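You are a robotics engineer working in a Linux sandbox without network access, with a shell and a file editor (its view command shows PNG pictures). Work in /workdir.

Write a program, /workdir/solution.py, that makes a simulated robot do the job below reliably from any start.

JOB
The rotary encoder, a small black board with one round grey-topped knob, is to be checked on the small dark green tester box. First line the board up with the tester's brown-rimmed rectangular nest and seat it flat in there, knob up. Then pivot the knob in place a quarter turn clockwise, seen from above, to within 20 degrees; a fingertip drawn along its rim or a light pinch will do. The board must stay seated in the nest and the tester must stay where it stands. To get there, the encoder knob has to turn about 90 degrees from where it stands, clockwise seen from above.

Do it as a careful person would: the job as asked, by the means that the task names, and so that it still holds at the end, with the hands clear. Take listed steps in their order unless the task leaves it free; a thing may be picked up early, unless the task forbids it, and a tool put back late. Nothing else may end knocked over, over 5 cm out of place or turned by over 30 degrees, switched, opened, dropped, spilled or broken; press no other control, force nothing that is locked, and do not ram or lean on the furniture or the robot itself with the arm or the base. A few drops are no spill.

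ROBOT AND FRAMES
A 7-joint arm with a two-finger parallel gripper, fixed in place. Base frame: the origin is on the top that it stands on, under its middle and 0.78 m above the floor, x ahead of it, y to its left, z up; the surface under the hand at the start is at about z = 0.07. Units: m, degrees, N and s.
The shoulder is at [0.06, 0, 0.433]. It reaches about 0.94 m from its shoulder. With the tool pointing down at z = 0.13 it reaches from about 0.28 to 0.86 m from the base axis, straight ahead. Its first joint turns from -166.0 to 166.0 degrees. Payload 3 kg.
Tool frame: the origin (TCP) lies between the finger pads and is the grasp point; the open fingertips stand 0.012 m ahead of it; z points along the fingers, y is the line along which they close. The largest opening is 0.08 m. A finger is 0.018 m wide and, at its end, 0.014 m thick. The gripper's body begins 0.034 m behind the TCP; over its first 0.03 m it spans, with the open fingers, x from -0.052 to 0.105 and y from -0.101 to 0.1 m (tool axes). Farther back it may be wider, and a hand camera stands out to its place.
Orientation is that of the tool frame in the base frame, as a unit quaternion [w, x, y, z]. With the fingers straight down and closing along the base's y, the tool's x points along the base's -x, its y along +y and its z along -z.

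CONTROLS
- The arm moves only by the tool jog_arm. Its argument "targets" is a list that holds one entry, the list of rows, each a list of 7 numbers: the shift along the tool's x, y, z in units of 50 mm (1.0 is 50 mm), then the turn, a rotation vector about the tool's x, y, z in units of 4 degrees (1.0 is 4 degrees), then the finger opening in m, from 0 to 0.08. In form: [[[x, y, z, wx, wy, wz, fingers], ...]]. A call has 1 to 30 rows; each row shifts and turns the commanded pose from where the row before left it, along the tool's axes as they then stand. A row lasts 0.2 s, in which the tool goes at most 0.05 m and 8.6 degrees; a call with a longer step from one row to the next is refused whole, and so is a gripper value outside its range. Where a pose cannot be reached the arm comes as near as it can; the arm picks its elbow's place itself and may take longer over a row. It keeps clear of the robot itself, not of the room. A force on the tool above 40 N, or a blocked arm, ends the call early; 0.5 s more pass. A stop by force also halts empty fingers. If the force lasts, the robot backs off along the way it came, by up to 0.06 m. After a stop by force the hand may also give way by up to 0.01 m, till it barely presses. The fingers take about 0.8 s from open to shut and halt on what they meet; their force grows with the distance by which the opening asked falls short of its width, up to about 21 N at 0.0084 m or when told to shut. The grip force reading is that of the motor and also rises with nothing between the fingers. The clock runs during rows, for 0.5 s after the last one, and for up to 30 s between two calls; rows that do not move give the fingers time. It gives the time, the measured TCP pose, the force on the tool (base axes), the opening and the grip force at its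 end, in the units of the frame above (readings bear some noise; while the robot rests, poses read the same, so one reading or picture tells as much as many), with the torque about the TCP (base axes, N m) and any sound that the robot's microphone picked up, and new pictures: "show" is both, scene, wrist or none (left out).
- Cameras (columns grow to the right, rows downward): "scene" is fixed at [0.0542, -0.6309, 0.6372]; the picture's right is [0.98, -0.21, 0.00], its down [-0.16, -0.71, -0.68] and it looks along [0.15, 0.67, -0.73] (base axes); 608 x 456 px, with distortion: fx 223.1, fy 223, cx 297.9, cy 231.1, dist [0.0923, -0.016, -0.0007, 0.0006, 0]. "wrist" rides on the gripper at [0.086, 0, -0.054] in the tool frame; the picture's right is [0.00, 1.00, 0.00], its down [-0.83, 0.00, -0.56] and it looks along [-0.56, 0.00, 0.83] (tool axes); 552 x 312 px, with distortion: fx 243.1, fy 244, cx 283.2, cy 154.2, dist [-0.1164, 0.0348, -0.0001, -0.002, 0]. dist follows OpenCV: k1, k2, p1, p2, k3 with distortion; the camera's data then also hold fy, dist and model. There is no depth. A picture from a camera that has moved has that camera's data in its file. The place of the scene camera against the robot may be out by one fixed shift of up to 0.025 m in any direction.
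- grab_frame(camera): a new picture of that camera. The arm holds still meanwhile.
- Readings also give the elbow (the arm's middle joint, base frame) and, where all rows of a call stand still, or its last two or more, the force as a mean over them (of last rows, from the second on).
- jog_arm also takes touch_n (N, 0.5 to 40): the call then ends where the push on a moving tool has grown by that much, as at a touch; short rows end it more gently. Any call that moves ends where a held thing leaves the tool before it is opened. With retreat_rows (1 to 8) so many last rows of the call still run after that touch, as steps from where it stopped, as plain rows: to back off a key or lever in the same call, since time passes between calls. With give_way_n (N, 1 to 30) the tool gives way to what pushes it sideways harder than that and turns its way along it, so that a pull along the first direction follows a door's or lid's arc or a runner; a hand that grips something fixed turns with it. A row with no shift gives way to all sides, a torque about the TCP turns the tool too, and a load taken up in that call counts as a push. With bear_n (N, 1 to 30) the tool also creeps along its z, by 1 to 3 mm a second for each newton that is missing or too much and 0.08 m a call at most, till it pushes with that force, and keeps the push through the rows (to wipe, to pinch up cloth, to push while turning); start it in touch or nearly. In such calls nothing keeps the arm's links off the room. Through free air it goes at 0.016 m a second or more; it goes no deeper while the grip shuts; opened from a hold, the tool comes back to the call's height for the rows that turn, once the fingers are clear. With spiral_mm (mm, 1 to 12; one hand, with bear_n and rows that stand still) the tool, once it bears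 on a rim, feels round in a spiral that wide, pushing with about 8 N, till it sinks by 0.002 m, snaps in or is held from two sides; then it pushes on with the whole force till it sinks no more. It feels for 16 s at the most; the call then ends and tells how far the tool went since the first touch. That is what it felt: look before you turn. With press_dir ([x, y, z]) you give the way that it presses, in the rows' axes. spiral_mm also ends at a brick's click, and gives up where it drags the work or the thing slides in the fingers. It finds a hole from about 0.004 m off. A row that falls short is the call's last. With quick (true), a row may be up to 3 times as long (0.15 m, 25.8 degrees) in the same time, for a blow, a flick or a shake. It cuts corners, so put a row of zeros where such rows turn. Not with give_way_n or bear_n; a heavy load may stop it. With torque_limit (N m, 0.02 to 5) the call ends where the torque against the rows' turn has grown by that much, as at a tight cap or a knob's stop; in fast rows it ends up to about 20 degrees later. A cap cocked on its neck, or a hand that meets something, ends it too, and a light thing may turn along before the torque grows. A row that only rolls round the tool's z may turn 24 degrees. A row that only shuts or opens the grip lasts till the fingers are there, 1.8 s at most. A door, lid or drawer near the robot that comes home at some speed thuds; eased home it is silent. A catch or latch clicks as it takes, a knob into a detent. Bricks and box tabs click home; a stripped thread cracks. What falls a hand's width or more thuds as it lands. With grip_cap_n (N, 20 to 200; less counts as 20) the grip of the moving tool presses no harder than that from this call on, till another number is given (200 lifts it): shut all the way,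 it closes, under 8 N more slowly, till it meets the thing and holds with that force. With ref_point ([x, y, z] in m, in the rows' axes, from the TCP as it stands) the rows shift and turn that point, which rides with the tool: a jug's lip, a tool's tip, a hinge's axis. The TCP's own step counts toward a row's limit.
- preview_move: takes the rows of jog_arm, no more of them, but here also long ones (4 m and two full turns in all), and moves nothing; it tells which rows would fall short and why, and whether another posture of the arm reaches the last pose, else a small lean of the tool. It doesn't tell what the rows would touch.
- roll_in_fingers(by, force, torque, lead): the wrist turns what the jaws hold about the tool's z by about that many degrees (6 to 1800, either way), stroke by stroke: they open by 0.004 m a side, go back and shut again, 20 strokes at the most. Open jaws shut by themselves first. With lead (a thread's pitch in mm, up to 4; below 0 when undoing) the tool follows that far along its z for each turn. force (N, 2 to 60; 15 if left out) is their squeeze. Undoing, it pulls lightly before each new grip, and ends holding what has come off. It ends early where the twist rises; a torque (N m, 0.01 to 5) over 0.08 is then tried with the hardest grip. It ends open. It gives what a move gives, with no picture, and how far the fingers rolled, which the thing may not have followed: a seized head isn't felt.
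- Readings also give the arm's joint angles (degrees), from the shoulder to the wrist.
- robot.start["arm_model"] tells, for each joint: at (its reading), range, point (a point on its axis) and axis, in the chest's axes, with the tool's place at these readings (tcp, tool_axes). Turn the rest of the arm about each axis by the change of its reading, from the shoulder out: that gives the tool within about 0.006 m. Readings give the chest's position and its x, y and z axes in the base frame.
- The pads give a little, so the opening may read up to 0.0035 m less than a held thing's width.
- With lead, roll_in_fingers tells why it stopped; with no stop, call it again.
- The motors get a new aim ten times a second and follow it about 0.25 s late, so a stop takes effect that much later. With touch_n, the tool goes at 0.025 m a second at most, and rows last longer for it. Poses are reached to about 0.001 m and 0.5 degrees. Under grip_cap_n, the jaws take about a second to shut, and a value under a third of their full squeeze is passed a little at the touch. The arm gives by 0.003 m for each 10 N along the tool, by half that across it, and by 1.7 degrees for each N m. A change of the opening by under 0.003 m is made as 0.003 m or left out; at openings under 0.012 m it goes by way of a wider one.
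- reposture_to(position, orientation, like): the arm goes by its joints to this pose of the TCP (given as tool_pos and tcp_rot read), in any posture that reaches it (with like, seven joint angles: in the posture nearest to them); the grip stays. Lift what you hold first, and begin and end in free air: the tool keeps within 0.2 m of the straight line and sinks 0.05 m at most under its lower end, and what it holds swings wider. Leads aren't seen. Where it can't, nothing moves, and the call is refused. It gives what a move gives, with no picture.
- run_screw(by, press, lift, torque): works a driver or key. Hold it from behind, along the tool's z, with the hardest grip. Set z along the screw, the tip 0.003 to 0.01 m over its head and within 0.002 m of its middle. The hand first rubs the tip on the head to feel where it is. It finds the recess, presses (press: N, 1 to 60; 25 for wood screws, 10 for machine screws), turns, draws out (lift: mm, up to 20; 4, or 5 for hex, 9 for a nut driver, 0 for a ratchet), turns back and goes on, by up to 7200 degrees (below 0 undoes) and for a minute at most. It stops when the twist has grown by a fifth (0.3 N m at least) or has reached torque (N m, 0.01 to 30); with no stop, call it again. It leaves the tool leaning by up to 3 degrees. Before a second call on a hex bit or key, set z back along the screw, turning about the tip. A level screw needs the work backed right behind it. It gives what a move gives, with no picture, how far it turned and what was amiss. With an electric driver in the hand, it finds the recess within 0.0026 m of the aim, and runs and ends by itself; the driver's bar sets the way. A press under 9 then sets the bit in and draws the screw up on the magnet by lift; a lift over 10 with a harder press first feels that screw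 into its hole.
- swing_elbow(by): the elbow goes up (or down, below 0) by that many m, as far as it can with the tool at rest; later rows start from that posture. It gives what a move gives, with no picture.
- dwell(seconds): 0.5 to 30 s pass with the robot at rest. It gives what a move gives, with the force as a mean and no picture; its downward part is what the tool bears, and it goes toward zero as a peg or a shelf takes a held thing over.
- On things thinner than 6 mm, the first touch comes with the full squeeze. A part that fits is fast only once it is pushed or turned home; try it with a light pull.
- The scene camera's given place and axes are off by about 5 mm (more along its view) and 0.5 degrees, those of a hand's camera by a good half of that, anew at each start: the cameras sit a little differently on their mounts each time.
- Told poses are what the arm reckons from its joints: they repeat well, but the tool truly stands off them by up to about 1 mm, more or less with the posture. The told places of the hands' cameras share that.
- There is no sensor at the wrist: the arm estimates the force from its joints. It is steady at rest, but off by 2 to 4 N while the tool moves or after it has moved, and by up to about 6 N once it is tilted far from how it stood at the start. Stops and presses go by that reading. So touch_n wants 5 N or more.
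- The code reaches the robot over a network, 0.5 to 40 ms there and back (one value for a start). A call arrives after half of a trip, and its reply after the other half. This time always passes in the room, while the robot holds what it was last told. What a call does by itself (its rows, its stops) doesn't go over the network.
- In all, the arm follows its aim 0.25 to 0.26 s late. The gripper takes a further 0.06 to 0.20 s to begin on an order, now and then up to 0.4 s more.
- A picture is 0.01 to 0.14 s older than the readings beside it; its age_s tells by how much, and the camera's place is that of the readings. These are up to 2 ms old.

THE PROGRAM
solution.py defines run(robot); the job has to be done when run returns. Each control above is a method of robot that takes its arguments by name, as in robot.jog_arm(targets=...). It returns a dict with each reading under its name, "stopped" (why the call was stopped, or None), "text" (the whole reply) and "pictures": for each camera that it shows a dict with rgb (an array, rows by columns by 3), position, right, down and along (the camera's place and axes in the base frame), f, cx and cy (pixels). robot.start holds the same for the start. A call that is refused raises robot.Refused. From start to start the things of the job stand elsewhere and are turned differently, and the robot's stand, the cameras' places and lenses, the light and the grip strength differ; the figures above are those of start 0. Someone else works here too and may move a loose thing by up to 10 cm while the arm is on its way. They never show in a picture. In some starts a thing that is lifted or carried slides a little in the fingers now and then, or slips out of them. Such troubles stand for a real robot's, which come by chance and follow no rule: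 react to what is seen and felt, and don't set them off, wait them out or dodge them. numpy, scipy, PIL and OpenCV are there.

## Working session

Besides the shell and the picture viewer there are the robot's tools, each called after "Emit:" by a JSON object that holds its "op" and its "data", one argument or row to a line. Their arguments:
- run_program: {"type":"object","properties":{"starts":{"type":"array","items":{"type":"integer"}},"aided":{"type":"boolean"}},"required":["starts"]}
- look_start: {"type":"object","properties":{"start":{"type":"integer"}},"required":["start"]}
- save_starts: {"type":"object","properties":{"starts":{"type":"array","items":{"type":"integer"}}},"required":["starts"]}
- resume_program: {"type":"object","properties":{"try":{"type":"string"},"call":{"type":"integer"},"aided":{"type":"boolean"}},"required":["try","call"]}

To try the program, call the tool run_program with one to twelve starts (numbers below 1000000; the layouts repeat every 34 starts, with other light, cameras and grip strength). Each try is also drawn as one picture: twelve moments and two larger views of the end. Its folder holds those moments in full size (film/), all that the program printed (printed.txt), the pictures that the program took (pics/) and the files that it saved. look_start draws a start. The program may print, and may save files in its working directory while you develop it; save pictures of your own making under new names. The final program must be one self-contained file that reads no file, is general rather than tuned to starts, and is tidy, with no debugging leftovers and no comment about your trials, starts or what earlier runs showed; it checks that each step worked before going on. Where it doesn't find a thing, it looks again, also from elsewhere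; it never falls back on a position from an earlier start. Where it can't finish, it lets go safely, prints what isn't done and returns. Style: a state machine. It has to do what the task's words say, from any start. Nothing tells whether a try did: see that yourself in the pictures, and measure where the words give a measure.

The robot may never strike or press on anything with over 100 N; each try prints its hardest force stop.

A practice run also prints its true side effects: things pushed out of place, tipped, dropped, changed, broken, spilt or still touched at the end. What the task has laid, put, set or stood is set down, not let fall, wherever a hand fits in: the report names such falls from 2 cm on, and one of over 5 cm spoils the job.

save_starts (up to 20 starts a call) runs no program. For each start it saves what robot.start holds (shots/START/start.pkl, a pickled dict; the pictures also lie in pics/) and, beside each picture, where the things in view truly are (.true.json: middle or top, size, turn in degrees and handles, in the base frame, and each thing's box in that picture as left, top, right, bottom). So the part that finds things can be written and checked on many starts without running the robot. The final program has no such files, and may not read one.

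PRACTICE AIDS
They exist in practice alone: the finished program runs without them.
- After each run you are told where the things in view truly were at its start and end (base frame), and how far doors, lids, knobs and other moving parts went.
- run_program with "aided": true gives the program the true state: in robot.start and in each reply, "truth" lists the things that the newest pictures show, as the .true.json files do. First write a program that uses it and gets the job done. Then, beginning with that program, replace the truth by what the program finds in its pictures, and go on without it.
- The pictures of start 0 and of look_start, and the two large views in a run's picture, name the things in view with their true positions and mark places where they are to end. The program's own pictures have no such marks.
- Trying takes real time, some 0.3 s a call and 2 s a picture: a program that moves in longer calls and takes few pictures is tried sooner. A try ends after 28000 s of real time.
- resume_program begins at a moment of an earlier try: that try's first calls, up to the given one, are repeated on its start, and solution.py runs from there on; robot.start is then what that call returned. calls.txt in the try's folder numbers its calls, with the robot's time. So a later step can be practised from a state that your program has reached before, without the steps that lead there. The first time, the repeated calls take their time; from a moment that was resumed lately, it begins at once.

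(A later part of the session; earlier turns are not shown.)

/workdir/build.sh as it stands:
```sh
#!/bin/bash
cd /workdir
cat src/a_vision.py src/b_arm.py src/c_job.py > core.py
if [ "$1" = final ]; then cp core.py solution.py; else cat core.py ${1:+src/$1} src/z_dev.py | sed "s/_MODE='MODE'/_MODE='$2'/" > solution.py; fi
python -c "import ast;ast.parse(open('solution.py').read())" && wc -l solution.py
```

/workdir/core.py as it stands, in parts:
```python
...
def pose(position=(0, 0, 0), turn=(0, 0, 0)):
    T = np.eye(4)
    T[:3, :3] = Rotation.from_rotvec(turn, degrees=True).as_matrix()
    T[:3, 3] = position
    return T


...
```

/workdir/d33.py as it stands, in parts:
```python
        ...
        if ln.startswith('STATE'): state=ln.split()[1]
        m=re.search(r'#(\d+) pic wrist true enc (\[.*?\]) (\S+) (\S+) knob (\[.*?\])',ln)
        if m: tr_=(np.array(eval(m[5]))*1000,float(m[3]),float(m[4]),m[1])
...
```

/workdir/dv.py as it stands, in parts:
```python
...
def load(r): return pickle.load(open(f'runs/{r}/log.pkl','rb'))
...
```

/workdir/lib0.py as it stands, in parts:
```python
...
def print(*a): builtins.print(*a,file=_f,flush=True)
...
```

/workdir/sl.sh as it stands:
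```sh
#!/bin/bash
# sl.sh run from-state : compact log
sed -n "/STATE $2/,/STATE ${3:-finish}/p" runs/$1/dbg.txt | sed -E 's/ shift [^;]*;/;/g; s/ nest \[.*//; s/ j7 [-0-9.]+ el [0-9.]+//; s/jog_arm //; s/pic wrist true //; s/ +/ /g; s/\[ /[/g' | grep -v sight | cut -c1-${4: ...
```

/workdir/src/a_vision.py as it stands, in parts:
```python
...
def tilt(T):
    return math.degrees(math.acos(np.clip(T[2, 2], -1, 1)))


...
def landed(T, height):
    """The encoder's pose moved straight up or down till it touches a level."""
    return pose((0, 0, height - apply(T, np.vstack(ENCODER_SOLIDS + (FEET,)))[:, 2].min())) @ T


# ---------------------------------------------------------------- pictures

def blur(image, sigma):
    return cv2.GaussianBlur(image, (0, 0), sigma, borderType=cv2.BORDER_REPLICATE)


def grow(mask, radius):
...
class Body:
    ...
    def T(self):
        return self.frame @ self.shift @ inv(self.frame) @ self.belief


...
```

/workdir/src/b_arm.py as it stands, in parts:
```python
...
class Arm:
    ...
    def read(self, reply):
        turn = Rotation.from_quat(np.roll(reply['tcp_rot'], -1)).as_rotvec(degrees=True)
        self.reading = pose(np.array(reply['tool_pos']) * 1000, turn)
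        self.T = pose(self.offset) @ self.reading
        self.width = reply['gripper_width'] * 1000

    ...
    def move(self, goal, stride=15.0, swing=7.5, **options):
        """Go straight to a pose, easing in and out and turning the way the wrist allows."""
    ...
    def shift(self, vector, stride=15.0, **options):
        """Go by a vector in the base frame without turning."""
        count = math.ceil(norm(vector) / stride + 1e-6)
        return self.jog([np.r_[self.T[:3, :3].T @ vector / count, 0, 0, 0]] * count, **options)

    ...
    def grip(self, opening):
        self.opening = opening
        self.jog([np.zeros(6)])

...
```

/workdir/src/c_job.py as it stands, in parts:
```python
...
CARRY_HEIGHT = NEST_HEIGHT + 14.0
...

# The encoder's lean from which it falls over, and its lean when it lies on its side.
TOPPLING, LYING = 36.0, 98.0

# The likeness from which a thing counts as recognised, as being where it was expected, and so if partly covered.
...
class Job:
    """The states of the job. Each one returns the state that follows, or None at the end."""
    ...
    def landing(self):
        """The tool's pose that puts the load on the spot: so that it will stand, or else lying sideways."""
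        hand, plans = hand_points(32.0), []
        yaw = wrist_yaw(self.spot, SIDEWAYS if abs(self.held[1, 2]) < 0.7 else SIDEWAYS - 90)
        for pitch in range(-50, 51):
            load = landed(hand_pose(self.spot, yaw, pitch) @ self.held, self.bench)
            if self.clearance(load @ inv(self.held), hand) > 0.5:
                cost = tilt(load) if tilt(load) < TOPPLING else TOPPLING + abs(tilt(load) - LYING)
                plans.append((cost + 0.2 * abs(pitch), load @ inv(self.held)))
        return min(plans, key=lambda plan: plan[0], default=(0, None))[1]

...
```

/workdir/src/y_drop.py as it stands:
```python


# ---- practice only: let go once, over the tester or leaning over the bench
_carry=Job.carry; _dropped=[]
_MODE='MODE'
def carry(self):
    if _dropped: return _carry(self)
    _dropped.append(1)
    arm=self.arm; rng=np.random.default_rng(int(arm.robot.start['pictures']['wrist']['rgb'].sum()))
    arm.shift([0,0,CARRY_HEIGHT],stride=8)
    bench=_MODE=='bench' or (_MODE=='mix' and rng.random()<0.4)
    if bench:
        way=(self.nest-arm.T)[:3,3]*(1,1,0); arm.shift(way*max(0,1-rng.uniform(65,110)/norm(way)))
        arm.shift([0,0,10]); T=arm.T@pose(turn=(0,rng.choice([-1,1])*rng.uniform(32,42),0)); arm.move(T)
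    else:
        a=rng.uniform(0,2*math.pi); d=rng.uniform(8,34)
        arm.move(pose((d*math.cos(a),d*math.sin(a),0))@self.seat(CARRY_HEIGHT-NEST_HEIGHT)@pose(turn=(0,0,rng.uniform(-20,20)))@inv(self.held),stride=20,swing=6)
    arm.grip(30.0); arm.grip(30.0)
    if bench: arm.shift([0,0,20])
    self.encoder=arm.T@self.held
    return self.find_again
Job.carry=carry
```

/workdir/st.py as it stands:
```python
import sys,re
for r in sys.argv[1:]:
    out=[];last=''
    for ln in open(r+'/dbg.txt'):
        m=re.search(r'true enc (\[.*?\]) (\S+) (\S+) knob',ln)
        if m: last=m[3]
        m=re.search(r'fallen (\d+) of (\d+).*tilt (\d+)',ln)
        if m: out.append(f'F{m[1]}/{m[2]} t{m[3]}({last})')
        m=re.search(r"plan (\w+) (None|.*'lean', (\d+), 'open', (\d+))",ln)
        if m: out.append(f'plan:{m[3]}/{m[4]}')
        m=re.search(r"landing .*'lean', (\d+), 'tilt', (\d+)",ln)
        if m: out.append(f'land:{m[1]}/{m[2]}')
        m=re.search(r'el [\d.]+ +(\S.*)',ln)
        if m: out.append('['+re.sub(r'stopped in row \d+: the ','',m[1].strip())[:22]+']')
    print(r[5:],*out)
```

```bash
cd /workdir && python st.py runs/021_start33 runs/021_start20 runs/021_start27; ./sl.sh 021_start33 pick_up grasp 200 | grep -v "fit E" | awk '/STATE look_round/{skip=1} /fallen/{skip=0} !skip' | head -90
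```

```text
021_start33 F303/363 t120(119) plan:24/45 land:2/98 F343/400 t119(119) plan:42/45 land:21/98 F334/394 t120(119) plan:42/45 land:21/98 F341/401 t119(119) plan:42/45 land:21/98 F346/405 t119(119) plan:42/45 land:21/98 F343/402 t120(119) plan:42/45 land:20/98 F342/402 t119(119) plan:42/45 land:21/98 F339/397 t119(119) plan:42/45 land:21/98 F287/357 t97(95) plan:42/45 land:31/24 [click] [click]
021_start20 F330/387 t95(95) plan:0/45 [click] land:0/95 F307/362 t96(95) plan:42/45 land:30/24
021_start27 [held thing left the to] [held thing left the to] F247/308 t104(104) plan:0/45 land:6/98 [held thing left the to] F268/337 t96(95) plan:24/45 land:50/22 [held thing left the to] [held thing left the to]
STATE pick_up
 plan True (array([265.71, -378.8 , 85.99]), 'lean', 24, 'open', 45.0, 'held', array([-21.22, 0.32, -4.67, -73.07, 73.9 , -67.19]))
 #47 t 78.8 p [265.9 -379.2 136.8] F [-1.0, 0.9, -0.2] w 0.0447 0.0 
 #48 t 79.5 p [265.2 -377.9 136.1] F [-0.5, 0.7, -0.1] w 0.0447 0.1 
 #49 t 81.0 p [266.9 -378. 103.8] F [0.3, 0.5, -0.7] w 0.0447 0.1 
 #50 t 83.3 p [265.5 -377.7 86.3] F [0.2, 0.9, -1.2] w 0.0447 0.1 
 #51 t 84.5 p [265.5 -377.7 86.2] F [0.2, 1.1, -1.2] w 0.0135 27.0 
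STATE put_down
 landing (array([205. , -405. , 94.17]), 'lean', 2, 'tilt', 98)
 #52 t 86.0 p [265.6 -377.1 120.1] F [-0.4, 1.9, -2.4] w 0.0135 27.1 
 #53 t 87.8 p [205.2 -404.7 120.2] F [0.4, 1.0, -0.4] w 0.0135 26.8 
 #54 t 90.5 p [205.6 -404.3 112.2] F [0.3, 0.4, -2.0] w 0.0138 27.4 
 #55 t 92.8 p [205.8 -403.9 95.4] F [1.3, -0.1, -0.2] w 0.0138 26.3 
 #56 t 94.0 p [205.8 -403.9 95.3] F [1.2, -0.1, -0.7] w 0.0318 0.1 
STATE find_again
 #57 t 95.5 p [205.7 -403.3 159.3] F [0.8, 0.6, -1.4] w 0.0318 0.0 
 #58 t 96.6 p [205.7 -403.3 159.1] F [0.8, 0.7, -1.2] w 0.0801 0.0 
 #59 t 97.5 p [206.2 -403. 187.9] F [1.4, 1.3, -2.0] w 0.0801 0.1 
 #60 t 98.9 p [166.3 -415.3 187.9] F [0.7, -0.7, -1.9] w 0.0801 0.0 
 #61 enc [0.186, -0.414, 0.085] -63.0 119 knob [0.199, -0.407, 0.08] 1.1
 fallen 343 of 400 knob [199.04 -408.08 78.24] tilt 119
STATE pick_up
 plan True (array([200.03, -407.6 , 85.33]), 'lean', 42, 'open', 45.0, 'held', array([-18.73, 0.28, -10.35, -59.05, 60.36, -74.98]))
 #70 t 119.2 p [200.6 -406.9 135.4] F [-0.2, 0.7, -1.6] w 0.045 0.0 
 #71 t 120.7 p [200.2 -406.2 103.3] F [-0.4, 2.2, -0.7] w 0.045 0.2 
 #72 t 123.0 p [200.5 -407. 85. ] F [-0.4, 0.7, -0.9] w 0.045 0.1 
 #73 t 124.1 p [200.5 -407. 85. ] F [-0.4, 0.7, -0.8] w 0.0135 26.3 
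STATE put_down
 landing (array([205. , -405. , 92.82]), 'lean', 21, 'tilt', 98)
 #74 t 125.7 p [200.2 -407.5 119.4] F [-0.3, -0.1, -1.2] w 0.0135 27.1 
 #75 t 126.6 p [205.7 -404.3 119.1] F [-1.9, -0.2, -1.6] w 0.0135 27.2 
 #76 t 128.2 p [205.3 -402.8 110.9] F [0.0, 1.7, -1.5] w 0.0135 26.8 
 #77 t 130.5 p [204.5 -404.6 93.8] F [0.3, 1.3, -1.0] w 0.0135 27.0 
 #78 t 131.4 p [204.5 -404.6 93.8] F [0.2, 1.2, -0.9] w 0.0315 0.0 
STATE find_again
 #79 t 133.0 p [204.9 -403.6 159.2] F [1.0, -0.3, -1.6] w 0.0315 0.0 
 #80 t 134.1 p [204.6 -404.5 159. ] F [0.8, -0.2, -1.1] w 0.0801 0.1 
 #81 t 135.0 p [204.3 -404.5 188.6] F [-0.6, -0.6, -1.8] w 0.0801 0.0 
 #82 t 136.7 p [165.7 -415.1 187.1] F [-0.1, 0.8, -2.6] w 0.0801 0.1 
 #83 enc [0.179, -0.417, 0.085] -60.0 119 knob [0.192, -0.409, 0.08] 0.9
 fallen 334 of 394 knob [191.33 -410.73 78.2 ] tilt 120
STATE pick_up
 plan True (array([192.27, -410.17, 85.35]), 'lean', 42, 'open', 45.0, 'held', array([-18.77, -0.54, -10.15, -61.88, 58.39, -75.25]))
 #92 t 156.3 p [192.5 -408.9 135.9] F [-0.9, 1.8, -1.7] w 0.045 0.1 
 #93 t 157.8 p [192.2 -409.1 103. ] F [-0.3, -0.1, -0.7] w 0.045 0.1 
 #94 t 160.1 p [192.6 -409. 85.6] F [-0.2, 0.1, -0.7] w 0.045 0.1 
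 #95 t 161.3 p [192.6 -409.1 85.6] F [-0.1, 0.2, -0.7] w 0.0135 27.3 
STATE put_down
 landing (array([205. , -405. , 93.41]), 'lean', 21, 'tilt', 98)
 #96 t 162.8 p [192.6 -409. 120. ] F [-1.4, 0.3, -1.3] w 0.0135 26.8 
 #97 t 163.8 p [204.8 -404.6 119.8] F [-0.8, 0.2, -1.7] w 0.0135 26.9 
 #98 t 165.3 p [205.4 -403.5 111.6] F [-0.2, 0.4, -0.4] w 0.0135 27.0 
 #99 t 167.6 p [205.7 -404.5 94.5] F [-0.6, 1.8, -0.4] w 0.0135 26.4 
 #100 t 168.6 p [205.8 -404.4 94.5] F [-0.5, 1.9, -0.4] w 0.0315 0.1 
STATE find_again
 #101 t 170.1 p [205.8 -404. 158.7] F [0.4, 0.1, -2.2] w 0.0315 0.0 
 #102 t 171.4 p [205.8 -404.1 158.8] F [0.4, 0.0, -2.2] w 0.0801 0.1 
 #103 t 172.3 p [205.9 -404.2 187.7] F [1.6, 1.3, -1.4] w 0.0801 0.1 
 #104 t 173.9 p [167.1 -415. 188.7] F [1.6, 2.2, -0.5] w 0.0801 0.1 
 #105 enc [0.189, -0.413, 0.085] -63.0 119 knob [0.203, -0.405, 0.08] 0.9
 fallen 341 of 401 knob [202.51 -406.53 78.18] tilt 119
STATE pick_up
 plan True (array([203.48, -406.01, 85.34]), 'lean', 42, 'open', 45.0, 'held', array([-18.71, -0.27, -10.42, -59.94, 59.1 , -74.54]))
 #114 t 193.8 p [204.4 -404.7 135.6] F [-1.4, 0.1, -1.6] w 0.045 0.1 
 #115 t 195.3 p [203.5 -404.8 103.2] F [-0.2, 1.0, -0.7] w 0.045 0.0 
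 #116 t 197.7 p [202.7 -404.9 85.8] F [-0.1, 1.3, -0.1] w 0.045 0.0 
 #117 t 198.4 p [203.6 -405.1 85.2] F [-0.1, 1.8, 1.3] w 0.045 0.0 
 #118 t 199.5 p [203.4 -405.1 85.2] F [-0.5, 2.1, 0.4] w 0.0135 26.9 
STATE put_down
 landing (array([205. , -405. , 92.89]), 'lean', 21, 'tilt', 98)
 #119 t 201.1 p [203.8 -405.5 120. ] F [-0.4, -0.3, -1.0] w 0.0135 26.3 
 #120 t 202.0 p [205.6 -404.1 119.8] F [-0.5, -0.2, -0.5] w 0.0135 27.1 
 #121 t 203.6 p [206. -403.6 110.6] F [-0.1, 0.9, -1.7] w 0.0135 27.0 
 #122 t 205.9 p [204.2 -404.5 93.3] F [1.0, 1.2, -1.0] w 0.0135 27.1 
 #123 t 206.8 p [204.1 -404.5 93.3] F [1.0, 1.2, -0.9] w 0.0315 0.0 
STATE find_again
 #124 t 208.3 p [204.4 -403.7 159.1] F [-0.3, 0.8, -2.4] w 0.0315 0.1 
 #125 t 209.5 p [204.4 -403.7 159.4] F [-0.4, 0.5, -2.2] w 0.0801 0.1 
 #126 t 210.4 p [203.9 -404. 188. ] F [0.5, 0.5, -1.3] w 0.0801 0.1 
 #127 t 212.2 p [165.6 -415.3 188.3] F [1.0, 0.1, -2.0] w 0.0801 0.1 
 #128 enc [0.183, -0.414, 0.085] -64.0 119 knob [0.197, -0.407, 0.08] 0.8
 fallen 346 of 405 knob [196.75 -408. 78.23] tilt 119
STATE pick_up
 plan True (array([197.72, -407.47, 85.33]), 'lean', 42, 'open', 45.0, 'held', array([-18.74, 0.45, -10.28, -57.11, 61.89, -72.91]))
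 #137 t 232.0 p [197.6 -406.1 135.6] F [-0.6, 1.8, -1.6] w 0.045 0.1 
 #138 t 233.6 p [197.6 -406.5 103.7] F [-0.3, 1.1, -1.3] w 0.045 0.1 
 #139 t 236.1 p [198.8 -406. 85.3] F [1.5, 1.5, 0.1] w 0.045 0.5 
 #140 t 236.8 p [198.7 -406.1 85.3] F [1.3, 1.2, -0.7] w 0.045 0.0 
 #141 t 237.5 p [197.8 -406. 85.1] F [1.3, 0.5, -0.9] w 0.045 0.1 
 #142 t 238.7 p [197.8 -406. 85. ] F [1.4, 0.7, -0.9] w 0.0135 27.3 
```

```bash
cd /workdir && python - <<'E'
def sub(p,a,b):
    s=open(p).read(); assert s.count(a)==1,(a,s.count(a)); open(p,'w').write(s.replace(a,b))
V,C='src/a_vision.py','src/c_job.py'
sub(C,'''# The encoder's lean from which it falls over, and its lean when it lies on its side.
TOPPLING, LYING = 36.0, 98.0
''','''# The encoder's lean when it lies on its side.
LYING = 98.0
''')
sub(C,"cost = tilt(load) if tilt(load) < TOPPLING else TOPPLING + abs(tilt(load) - LYING)","cost = tilt(load) if rights_itself(load) else LYING + abs(tilt(load) - LYING)")
sub(V,'''[:, 2].min())) @ T

''','''[:, 2].min())) @ T


def rights_itself(T):
    """Whether the encoder, let go at this lean, comes down on its feet; on their side the pins prop it up."""
    x, y, z = T[2, :3]
    return abs(x) < 0.73 * z and -1.4 * z < y < 0.85 * z

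''')
E
grep -n TOPPLING src/*.py; ./build.sh y_drop.py mix; python st.py runs/01[2-7]_start* | grep -E "t1(1[0-9]|2[0-9])\(" | cut -c1-260
```

```text
1454 solution.py
013_start14 [thud] F30/71 t75(0) F250/1466 t45(0) F0/2 t91(0) [force on the tool pass] [force on the tool pass] F442/1254 t24(0) F1114/4745 t141(0) F0/5 t115(0) [force on the tool pass] [force on the tool pass] [force on the tool pass] [force on the tool pass]
013_start3 F463/1264 t158(95) F471/1311 t149(95) F0/6 t155(95) [force on the tool pass] F807/3035 t17(95) F734/3351 t138(95) F0/15 t135(95) [arm was blocked (forea] [arm was blocked (forea] [arm was blocked (forea] [arm was blocked (forea] [arm was blocked (fo
014_start30 [thud] F0/1 t122(119) F2/2 t132(119) F0/80 t54(119)
017_start13 F347/411 t119(119) plan:42/45 land:21/98 F329/390 t95(95) plan:42/45 land:30/23
017_start15 [held thing left the to] F0/10 t128(0) [held thing left the to]
```

Emit:
{"op": "run_program", "data": {
  "starts": [33,22],
  "aided": true
}}

```text
start 33: the program ran to its end; ended at 150 s after 104 calls; force stops 0; side effects: none; picture: runs/022_start33/film.png
truly, at the start (base frame, m): rotary encoder middle [0.069, -0.408, 0.077], turned -15.0 degrees; encoder nest top [0.339, -0.452, 0.09], turned -45.0 degrees; encoder knob middle [0.069, -0.411, 0.093], turned to 0.0 degrees (shut 0.0, open 360.0); hot plate switch middle [0.456, -0.256, 0.097], turned to -12.0 degrees (shut -12.0, open 12.0); encoder tester middle [0.354, -0.467, 0.083], turned -45.0 degrees; encoder tester switch middle [0.367, -0.495, 0.094], turned to 12.0 degrees (shut -12.0, open 12.0); tare button middle [0.235, -0.194, 0.089], slid to -0.0 (shut 0.0, open 0.002); reflow hot plate middle [0.54, -0.231, 0.104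], turned -45.0 degrees; positioning module middle [0.576, -0.011, 0.36], turned -44.0 degrees; capacitor middle [0.523, 0.029, 0.437], turned -45.0 degrees; display module middle [0.616, -0.045, 0.293], turned -42.0 degrees; display module middle [0.578, -0.007, 0.293], turned -46.0 degrees; parts scale middle [0.245, -0.146, 0.08], turned -45.0 degrees; positioning drawer middle [0.614, -0.008, 0.37], slid to 0.0 (shut 0.0, open 0.115); motion sensor board middle [0.702, -0.135, 0.297], turned -37.0 degrees; meter dial middle [0.629, -0.361, 0.11], turned to -60.0 degrees (shut -60.0, open 60.0)
truly, at the end (base frame, m): rotary encoder middle [0.339, -0.452, 0.097], turned -46.0 degrees; encoder nest top [0.339, -0.452, 0.09], turned -45.0 degrees; encoder knob middle [0.337, -0.454, 0.113], turned to 87.4 degrees (shut 0.0, open 360.0); encoder tester switch middle [0.367, -0.495, 0.094], turned to 12.0 degrees (shut -12.0, open 12.0); encoder tester middle [0.354, -0.468, 0.083], turned -45.0 degrees; probe lead middle [0.543, -0.484, 0.077]; hot plate switch middle [0.456, -0.256, 0.097], turned to -12.0 degrees (shut -12.0, open 12.0); probe lead middle [0.611, -0.456, 0.08]; meter dial middle [0.629, -0.361, 0.11], turned to -60.0 degrees (shut -60.0, open 60.0); tare button middle [0.235, -0.194, 0.089], slid to -0.0 (shut 0.0, open 0.002); reflow hot plate middle [0.54, -0.231, 0.104], turned -45.0 degrees; multimeter middle [0.634, -0.356, 0.093], turned -45.0 degrees; parts scale middle [0.245, -0.146, 0.08], turned -45.0 degrees; test probe middle [0.707, -0.544, 0.077], turned -45.0 degrees; test probe middle [0.742, -0.509, 0.077], turned -45.0 degrees; power resistor middle [0.758, -0.458, 0.077], turned -45.0 degrees
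truly, parts that move: encoder knob turns from 0 (shut) to 360 (open) degrees: 0 at the start, -4.7 to 87.4 on the way, 87.4 at the end; hot plate switch turns from -12 (shut) to 12 (open) degrees: -12 at the start, -12 to -12 on the way, -12 at the end; encoder tester switch turns from -12 (shut) to 12 (open) degrees: 12 at the start, 12 to 12 on the way, 12 at the end; tare button slides from 0 (shut) to 2 (open) mm: -0 at the start, -0 to -0 on the way, -0 at the end; positioning drawer slides from 0 (shut) to 115 (open) mm: 0 at the start, 0 to 0 on the way, 0 at the end; meter dial turns from -60 (shut) to 60 (open) degrees: -60 at the start, -60 to -60 on the way, -60 at the end; displays drawer slides from 0 (shut) to 115 (open) mm: 0 at the start, 0 to 0 on the way, 0 at the end; sensors drawer slides from 0 (shut) to 115 (open) mm: 0 at the start, 0 to 0 on the way, 0 at the end
The board is seated and the knob is turned by 88 degrees clockwise.
grasp find_again grasp carry find_again look_round pick_up put_down find_again grasp carry line_up lower inspect turn inspect finish

start 22: the program ran to its end; ended at 127 s after 85 calls; force stops 0; side effects: none; picture: runs/022_start22/film.png
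truly, at the start (base frame, m): rotary encoder middle [0.22, -0.49, 0.077], turned 60.0 degrees; encoder nest top [0.362, -0.475, 0.09], turned -45.0 degrees; encoder knob middle [0.222, -0.492, 0.093], turned to 0.0 degrees (shut 0.0, open 360.0); tare button middle [0.259, -0.218, 0.089], slid to -0.0 (shut 0.0, open 0.002); parts scale middle [0.268, -0.169, 0.08], turned -45.0 degrees; encoder tester middle [0.378, -0.491, 0.083], turned -45.0 degrees; encoder tester switch middle [0.39, -0.518, 0.094], turned to 12.0 degrees (shut -12.0, open 12.0)
truly, at the end (base frame, m): rotary encoder middle [0.362, -0.475, 0.097], turned -45.0 degrees; encoder nest top [0.362, -0.475, 0.09], turned -45.0 degrees; encoder knob middle [0.36, -0.477, 0.113], turned to 89.1 degrees (shut 0.0, open 360.0); encoder tester switch middle [0.39, -0.518, 0.094], turned to 12.0 degrees (shut -12.0, open 12.0); encoder tester middle [0.378, -0.491, 0.083], turned -45.0 degrees; probe lead middle [0.579, -0.519, 0.077]; hot plate switch middle [0.491, -0.291, 0.097], turned to -12.0 degrees (shut -12.0, open 12.0); probe lead middle [0.647, -0.491, 0.08]; meter dial middle [0.665, -0.396, 0.11], turned to -60.0 degrees (shut -60.0, open 60.0); reflow hot plate middle [0.575, -0.266, 0.104], turned -45.0 degrees; multimeter middle [0.669, -0.391, 0.093], turned -45.0 degrees; test probe middle [0.743, -0.58, 0.077], turned -45.0 degrees; test probe middle [0.778, -0.544, 0.077], turned -45.0 degrees
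truly, parts that move: encoder knob turns from 0 (shut) to 360 (open) degrees: 0 at the start, 0 to 89.1 on the way, 89.1 at the end; tare button slides from 0 (shut) to 2 (open) mm: -0 at the start, -0 to -0 on the way, -0 at the end; encoder tester switch turns from -12 (shut) to 12 (open) degrees: 12 at the start, 12 to 12 on the way, 12 at the end; hot plate switch turns from -12 (shut) to 12 (open) degrees: -12 at the start, -12 to -12 on the way, -12 at the end; meter dial turns from -60 (shut) to 60 (open) degrees: -60 at the start, -60 to -60 on the way, -60 at the end; grey fan switch turns from -12 (shut) to 12 (open) degrees: -12 at the start, -12 to -12 on the way, -12 at the end
The board is seated and the knob is turned by 91 degrees clockwise.
grasp carry find_again pick_up put_down find_again grasp carry line_up lower inspect turn inspect finish
```

```bash
cd /workdir && python st.py runs/022_start33 runs/022_start22
cat > src/y_pins.py <<'E'


# ---- practice only: lay the encoder over once, on the pins' end or on the other one
_carry=Job.carry; _dropped=[]
_MODE='MODE'
def carry(self):
    if _dropped: return _carry(self)
    _dropped.append(1)
    arm=self.arm
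    arm.shift([0,0,CARRY_HEIGHT+10],stride=8)
    sign=-1 if _MODE=='pins' else 1
    enc=arm.T@self.held
    about=enc@pose((0,0,15))
    goal=about@pose(turn=(sign*40,0,0))@inv(about)@arm.T
    arm.move(goal)
    arm.grip(30.0); arm.grip(30.0); arm.shift([0,0,20])
    self.encoder=arm.T@self.held
    return self.find_again
Job.carry=carry
E
grep -l "tilt 119\| 119 knob" runs/0*/dbg.txt
```

```text
022_start33 F250/312 t94(95) plan:24/45 land:50/22 [force on the tool chan]
022_start22 plan:0/45 land:0/0 [click]
runs/012_start27/dbg.txt
runs/012_start28/dbg.txt
runs/012_start29/dbg.txt
runs/012_start30/dbg.txt
runs/012_start31/dbg.txt
runs/012_start32/dbg.txt
runs/013_start30/dbg.txt
runs/014_start30/dbg.txt
runs/017_start13/dbg.txt
runs/021_start33/dbg.txt
```

```bash
cd /workdir && rm src/y_pins.py; sed -n '56,64p' runs/021_start33/calls.txt | cut -c1-140
cat > src/y_resume.py <<'E'


# ---- practice only: begin with an encoder that lies on the bench
_init=Job.__init__
def _i(self,robot):
    start=dict(robot.start); start['pictures']={c:robot.r.grab_frame(camera=c)['pictures'][c] for c in ('scene','wrist')}
    robot.start=start
    _init(self,robot)
    self.home=np.array([300.,-330,400]); self.encoder=pose((190,-412,70)); self.held=np.eye(4)
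Job.__init__=_i
E
./build.sh y_resume.py
```

```text
56 94.0 s jog_arm
57 95.5 s jog_arm
58 96.6 s jog_arm
59 97.5 s jog_arm
60 98.9 s jog_arm
61 98.9 s grab_frame
62 103.7 s jog_arm
63 103.7 s grab_frame
64 106.3 s jog_arm
1442 solution.py
```

Emit:
{"op": "resume_program", "data": {
  "try": "021_start33",
  "call": 60,
  "aided": true
}}

```text
start 33: the program ran to its end; ended at 213 s after 54 calls; force stops 0; side effects: none; picture: runs/023_start33/film.png
truly, at the start (base frame, m): rotary encoder middle [0.069, -0.408, 0.077], turned -15.0 degrees; encoder nest top [0.339, -0.452, 0.09], turned -45.0 degrees; encoder knob middle [0.069, -0.411, 0.093], turned to 0.0 degrees (shut 0.0, open 360.0); hot plate switch middle [0.456, -0.256, 0.097], turned to -12.0 degrees (shut -12.0, open 12.0); encoder tester middle [0.354, -0.467, 0.083], turned -45.0 degrees; encoder tester switch middle [0.367, -0.495, 0.094], turned to 12.0 degrees (shut -12.0, open 12.0); tare button middle [0.235, -0.194, 0.089], slid to -0.0 (shut 0.0, open 0.002); reflow hot plate middle [0.54, -0.231, 0.104], turned -45.0 degrees; positioning module middle [0.576, -0.011, 0.36], turned -44.0 degrees; capacitor middle [0.523, 0.029, 0.437], turned -45.0 degrees; display module middle [0.616, -0.045, 0.293], turned -42.0 degrees; display module middle [0.578, -0.007, 0.293], turned -46.0 degrees; parts scale middle [0.245, -0.146, 0.08], turned -45.0 degrees; positioning drawer middle [0.614, -0.008, 0.37], slid to 0.0 (shut 0.0, open 0.115); motion sensor board middle [0.702, -0.135, 0.297], turned -37.0 degrees; meter dial middle [0.629, -0.361, 0.11], turned to -60.0 degrees (shut -60.0, open 60.0)
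truly, at the end (base frame, m): rotary encoder middle [0.186, -0.414, 0.085], turned -63.0 degrees; encoder nest top [0.339, -0.452, 0.09], turned -45.0 degrees; encoder knob middle [0.199, -0.407, 0.08], turned to 1.1 degrees (shut 0.0, open 360.0); encoder tester middle [0.354, -0.467, 0.083], turned -45.0 degrees; encoder tester switch middle [0.367, -0.495, 0.094], turned to 12.0 degrees (shut -12.0, open 12.0); tare button middle [0.235, -0.194, 0.089], slid to -0.0 (shut 0.0, open 0.002); parts scale middle [0.245, -0.146, 0.08], turned -45.0 degrees; probe lead middle [0.543, -0.484, 0.077]; reflow hot plate middle [0.54, -0.231, 0.104], turned -45.0 degrees
truly, parts that move: encoder knob turns from 0 (shut) to 360 (open) degrees: 0 at the start, 0 to 1.1 on the way, 1.1 at the end; hot plate switch turns from -12 (shut) to 12 (open) degrees: -12 at the start, -12 to -12 on the way, -12 at the end; encoder tester switch turns from -12 (shut) to 12 (open) degrees: 12 at the start, 12 to 12 on the way, 12 at the end; tare button slides from 0 (shut) to 2 (open) mm: -0 at the start, -0 to -0 on the way, -0 at the end; positioning drawer slides from 0 (shut) to 115 (open) mm: 0 at the start, 0 to 0 on the way, 0 at the end; meter dial turns from -60 (shut) to 60 (open) degrees: -60 at the start, -60 to -60 on the way, -60 at the end; grey fan switch turns from -12 (shut) to 12 (open) degrees: -12 at the start, -12 to -12 on the way, -12 at the end; grey fan rotor turns from 0 (shut) to 360 (open) degrees: -0 at the start, -0 to -0 on the way, -0 at the end
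Not done: seating the board and turning the knob; the step "find_encoder" broke off (something is in the way of the arm).
give_up
```

```bash
cd /workdir && sed -n '/STATE find_encoder/,$p' runs/023_start33/dbg.txt | sed -E 's/ shift [^;]*;/;/g; s/ nest \[.*//; s/jog_arm //; s/pic wrist true //; s/ +/ /g; s/\[ /[/g' | grep -v "fit E" | cut -c1-330 | tail -45
```

```text
 sight [(0.56, 646, -289), (0.59, 467, -441), (0.61, 507, -436), (0.64, 483, -520)]
 #23 t 144.8 p [339.3 -452.7 260.3] F [0.3, 1.3, -0.9] w 0.0801 0.0 j7 -75.1 el 0.7128 
 #24 enc [0.186, -0.414, 0.085] -63.0 119 knob [0.199, -0.407, 0.08] 1.1
 sight [(0.39, 314, -150), (0.43, 314, -150), (0.52, 562, -83), (0.52, 303, -165)]
 #25 t 149.6 p [338.8 -453.1 260.3] F [0.8, 1.8, -2.0] w 0.0801 0.1 j7 -139.6 el 0.6951 
 #26 enc [0.186, -0.414, 0.085] -63.0 119 knob [0.199, -0.407, 0.08] 1.1
 sight [(0.4, 201, -408), (0.4, 318, -152), (0.42, 193, -191), (0.54, 507, -437)]
 #27 t 156.7 p [354.8 -272.7 260.3] F [0.9, 0.0, -1.8] w 0.0801 0.1 j7 -18.4 el 0.7429 
 #28 enc [0.186, -0.414, 0.085] -63.0 119 knob [0.199, -0.407, 0.08] 1.1
 sight [(0.35, 201, -404), (0.4, 534, -151), (0.43, 477, -208), (0.52, 567, -387)]
 #29 t 161.1 p [355.3 -274.2 259.8] F [0.4, 0.5, -0.5] w 0.0801 0.1 j7 25.6 el 0.7259 
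 #30 enc [0.186, -0.414, 0.085] -63.0 119 knob [0.199, -0.407, 0.08] 1.1
 sight [(0.34, 201, -406), (0.39, 469, -219), (0.48, 204, -199), (0.55, 448, -237)]
 #31 t 165.8 p [189.6 -387.3 188.4] F [0.9, -0.1, -1.5] w 0.0801 0.1 j7 -65.3 el 0.6269 
 #32 enc [0.186, -0.414, 0.085] -63.0 119 knob [0.199, -0.407, 0.08] 1.1
 sight [(0.58, 308, -478), (0.59, 181, -421), (0.6, 322, -321), (0.71, 234, -265)]
 #33 t 170.3 p [190.1 -386.7 259.5] F [1.6, 0.3, -2.0] w 0.0801 0.1 j7 -59.6 el 0.6459 
 #34 t 173.9 p [356.3 -274.4 260.3] F [0.8, 1.4, -0.8] w 0.0801 0.1 j7 -61.9 el 0.6412 
 #35 enc [0.186, -0.414, 0.085] -63.0 119 knob [0.199, -0.407, 0.08] 1.1
 sight [(0.34, 206, -409), (0.42, 523, -156), (0.46, 496, -187), (0.57, 529, -317)]
 #36 t 177.9 p [355. -274.5 260.5] F [0.4, 0.3, -2.9] w 0.0801 0.2 j7 -130.0 el 0.694 
 #37 enc [0.186, -0.414, 0.085] -63.0 119 knob [0.199, -0.407, 0.08] 1.1
 sight [(0.46, 487, -189), (0.46, 322, -138), (0.52, 190, -184), (0.56, 314, -150)]
 #38 t 182.1 p [355.4 -274. 260.5] F [-0.1, 0.0, -1.1] w 0.0801 0.1 j7 -190.6 el 0.734 
 #39 enc [0.186, -0.414, 0.085] -63.0 119 knob [0.199, -0.407, 0.08] 1.1
 sight [(0.36, 201, -407), (0.45, 197, -194), (0.53, 318, -141), (0.59, 249, -215)]
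 #40 t 188.1 p [204.4 -402.9 259.7] F [0.4, 0.3, -1.2] w 0.0801 0.0 j7 -103.5 el 0.6819 
 #41 enc [0.186, -0.414, 0.085] -63.0 119 knob [0.199, -0.407, 0.08] 1.1
 sight [(0.43, 559, -596), (0.45, 592, -536), (0.52, 221, -222), (0.53, 567, -482)]
 #42 t 194.0 p [206.1 -404.1 259.4] F [-0.6, -0.3, -1.3] w 0.0801 0.0 j7 6.4 el 0.6009 
 #43 enc [0.186, -0.414, 0.085] -63.0 119 knob [0.199, -0.407, 0.08] 1.1
 sight [(0.45, 195, -410), (0.5, 313, -437), (0.67, 383, -440), (0.69, 412, -664)]
 #44 t 197.8 p [205. -403.9 260. ] F [0.7, 0.5, -0.7] w 0.0801 0.0 j7 -62.5 el 0.6477 
 #45 enc [0.186, -0.414, 0.085] -63.0 119 knob [0.199, -0.407, 0.08] 1.1
 sight [(0.37, 446, -237), (0.39, 555, -610), (0.63, 205, -412), (0.63, 308, -434)]
 #46 t 201.9 p [205.3 -404.6 260. ] F [0.1, -0.3, -1.5] w 0.0801 0.0 j7 -129.0 el 0.701 
 #47 enc [0.186, -0.414, 0.085] -63.0 119 knob [0.199, -0.407, 0.08] 1.1
 sight [(0.35, 483, -188), (0.42, 557, -601), (0.47, 283, -182), (0.56, 173, -165)]
 #48 t 206.1 p [205.8 -403.3 260.1] F [1.2, 0.0, -1.0] w 0.0801 0.1 j7 -185.0 el 0.742 
 #49 enc [0.186, -0.414, 0.085] -63.0 119 knob [0.199, -0.407, 0.08] 1.1
 sight [(0.42, 301, -162), (0.43, 300, -162), (0.52, 174, -409), (0.56, 454, -450)]
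 #50 t 209.9 p [183.7 -417.9 205.1] F [0.2, -0.9, -1.1] w 0.0801 0.0 j7 -179.6 el 0.497 stopped in row 8: the arm was blocked (upper arm on something outside); the commanded pose is now the measured one
 #51 t 212.2 p [185.3 -415.5 218.4] F [0.3, 0.0, -1.3] w 0.0801 0.0 j7 -187.9 el 0.5322 stopped in row 4: the arm was blocked (upper arm on something outside); the commanded pose is now the measured one
STATE give_up
 #52 t 213.3 p [185. -415.2 260.2] F [-0.1, -0.1, -2.3] w 0.0801 0.1 j7 -186.5 el 0.5451 
```

```bash
cd /workdir && python - <<'E'
import pickle,numpy as np
np.set_printoptions(suppress=True,precision=1,linewidth=200)
L=pickle.load(open('runs/023_start33/log.pkl','rb'))
print([(j['at'],j['range']) for j in L[0]['reply']['arm_model']['joints']] if 'arm_model' in L[0]['reply'] and isinstance(L[0]['reply']['arm_model'],dict) and 'joints' in L[0]['reply']['arm_model'] else L[0]['reply'].get('arm_model'))
for i,e in enumerate(L):
    if e['call']=='jog_arm' and i>16:
        r=e['reply']; print(i,np.array(r['tool_pos'])*1000,np.array(r['joint angles']),np.array(r['elbow'])*1000,len(e['kw']['targets'][0]), round(sum(x[5] for x in e['kw']['targets'][0])*4))
print(L[50]['reply']['text'])
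E
python - <<'E'
import glob,re
out=[]
for d in sorted(glob.glob('/workdir/runs/0*_start*/dbg.txt')):
    t=open(d).read()
    el=[float(x) for x in re.findall(r' el ([\d.]+)',t)]
    if el: out.append((min(el),d.split('/')[3],len(re.findall('blocked',t))))
print(sorted(out)[:25])
E
```

```text
{'at': [-0.75, -24.6, -43.11, 137.87, -18.81, 61.9, -32.06], 'range': [[-164.0, 164.0], [-99.0, 99.0], [-164.0, 164.0], [6.0, 174.0], [-164.0, 164.0], [-33.0, 179.0], [-209.0, 119.0]], 'point': [[0.06, 0.0, 0.0], [0.06, 0.0, 0.0], [-0.0715, 0.0017, 0.2873], [-0.0175, -0.0554, 0.3124], [0.2867, -0.2772, 0.2007], [0.2867, -0.2772, 0.2007], [0.3613, -0.324, 0.0937]], 'axis': [[0.0, 0.0, 1.0], [0.0131, 0.9999, 0.0], [-0.4163, 0.0054, 0.9092], [0.6309, 0.7218, 0.2845], [0.7479, -0.4683, -0.4705], [0.5307, 0.8476, 0.0001], [0.0006, -0.0002, -1.0]], 'slides': [False, False, False, False, False, False, False], 'tcp': [0.3614, -0.324, -0.0063], 'tool_axes': [[-1.0, 0.0, -0.0006], [0.0, 1.0, -0.0002], [0.0006, -0.0002, -1.0]]}
17 [ 338.9 -452.9  260.6] [-105.4   17.8   46.5  130.3  -19.9   39.   -51.4] [  78.  -161.1  717.1] 13 85
19 [ 338.8 -453.   260.5] [-85.6  13.5  27.  130.9 -10.3  37.1  62.1] [ 108.  -142.1  723. ] 18 120
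21 [ 338.8 -452.8  260.3] [-97.5  15.8  38.8 130.4 -16.1  38.6  -6.8] [  92.  -153.   720.1] 11 -73
23 [ 339.3 -452.7  260.3] [-110.1   19.9   51.5  129.8  -24.2   40.3  -75.1] [  67.1 -168.   712.8] 11 -74
25 [ 338.8 -453.1  260.3] [-122.3   27.9   64.   128.9  -37.    44.2 -139.6] [  26.  -192.   695.1] 11 -73
27 [ 354.8 -272.7  260.3] [-109.7  -16.6   71.3  154.4   28.9   34.5  -18.4] [154.9  35.  742.9] 22 152
29 [ 355.3 -274.2  259.8] [-117.3  -24.8   80.2  153.    41.2   38.9   25.6] [186.7  69.1 725.9] 9 53
31 [ 189.6 -387.3  188.4] [-163.8  -48.8  103.1  147.6   74.    49.7  -65.3] [322.9  -7.1 626.9] 16 -42
33 [ 190.1 -386.7  259.5] [-152.8  -48.4   86.8  149.1   63.    56.8  -59.6] [305.   33.1 645.9] 5 0
34 [ 356.3 -274.4  260.3] [-123.6  -49.8   86.2  149.6   64.1   58.1  -61.9] [260.  153.  641.2] 15 -31
36 [ 355.  -274.5  260.5] [-120.9  -35.9   84.3  151.5   53.2   46.7 -130. ] [222.1 110.9 694. ] 11 -74
38 [ 355.4 -274.   260.5] [-114.8  -21.2   77.3  153.6   35.9   36.9 -190.6] [174.   55.1 734. ] 11 -73
40 [ 204.4 -402.9  259.7] [-155.2  -38.1   89.5  146.7   55.3   49.2 -103.5] [270.9   7.2 681.9] 18 127
42 [ 206.1 -404.1  259.4] [-156.6  -58.3   88.9  144.4   69.2   65.5    6.4] [339.   31.  600.9] 17 118
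44 [ 205.  -403.9  260. ] [-156.   -47.2   89.6  145.3   61.5   56.4  -62.5] [305.2  18.9 647.7] 11 -73
46 [ 205.3 -404.6  260. ] [-155.1  -32.    89.5  147.3   49.3   44.6 -129. ] [245.9  -4.2 701. ] 11 -74
48 [ 205.8 -403.3  260.1] [-150.5  -13.9   83.7  149.7   25.2   34.5 -185. ] [159. -38. 742.] 11 -73
50 [ 183.7 -417.9  205.1] [-163.6  -76.8   95.4  142.3   86.    76.4 -179.6] [380.2   9.  497. ] 9 56
51 [ 185.3 -415.5  218.4] [-162.7  -70.6   94.4  143.    81.4   71.8 -187.9] [371.   11.  532.2] 7 -42
52 [ 185.  -415.2  260.2] [-160.5  -69.9   87.7  143.2   75.8   75.1 -186.5] [365.8  21.  545.1] 3 0
time_s: 209.9
tool_pos: [0.1837, -0.4179, 0.2051]
tcp_rot: [0.0, -0.461, 0.887, 0.001]
wrist_force: [0.2, -0.9, -1.1]
ft_torque: [0.1, -0.03, 0.01]
gripper_width: 0.0801
grip_force: 0.0
joint angles: [-163.6, -76.8, 95.4, 142.3, 86.0, 76.4, -179.6]
elbow: [0.3802, 0.009, 0.497]
joints allow a turn about the tool's z of: [290.0, -30.0]
the upper arm leant on something, up to 58 N
chest position: [-0.0, -0.0001, 0.4331]
chest axes: [[1.0, 0.0, 0.0001], [0.0, 1.0, 0.0], [-0.0001, 0.0, 1.0]]
stops so far: 1
stopped in row 8: the arm was blocked (upper arm on something outside); the commanded pose is now the measured one
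[(0.3709, '017_start11', 0), (0.3788, '016_start4', 0), (0.388, '013_start14', 0), (0.3998, '008_start11', 0), (0.4001, '019_start65', 0), (0.4048, '010_start31', 0), (0.4048, '012_start31', 0), (0.4049, '015_start4', 0), (0.4049, '021_start4', 0), (0.4059, '010_start38', 0), (0.409, '017_start10', 0), (0.4111, '009_start23', 0), (0.4129, '018_start57', 0), (0.4133, '010_start30', 0), (0.4179, '019_start57', 0), (0.425, '017_start8', 0), (0.48, '010_start32', 0), (0.4849, '010_start36', 0), (0.4849, '011_start2', 0), (0.485, '012_start32', 0), (0.4872, '008_start6', 0), (0.4879, '008_start2', 0), (0.489, '018_start53', 0), (0.4902, '015_start6', 0), (0.4909, '009_start19', 0)]
```

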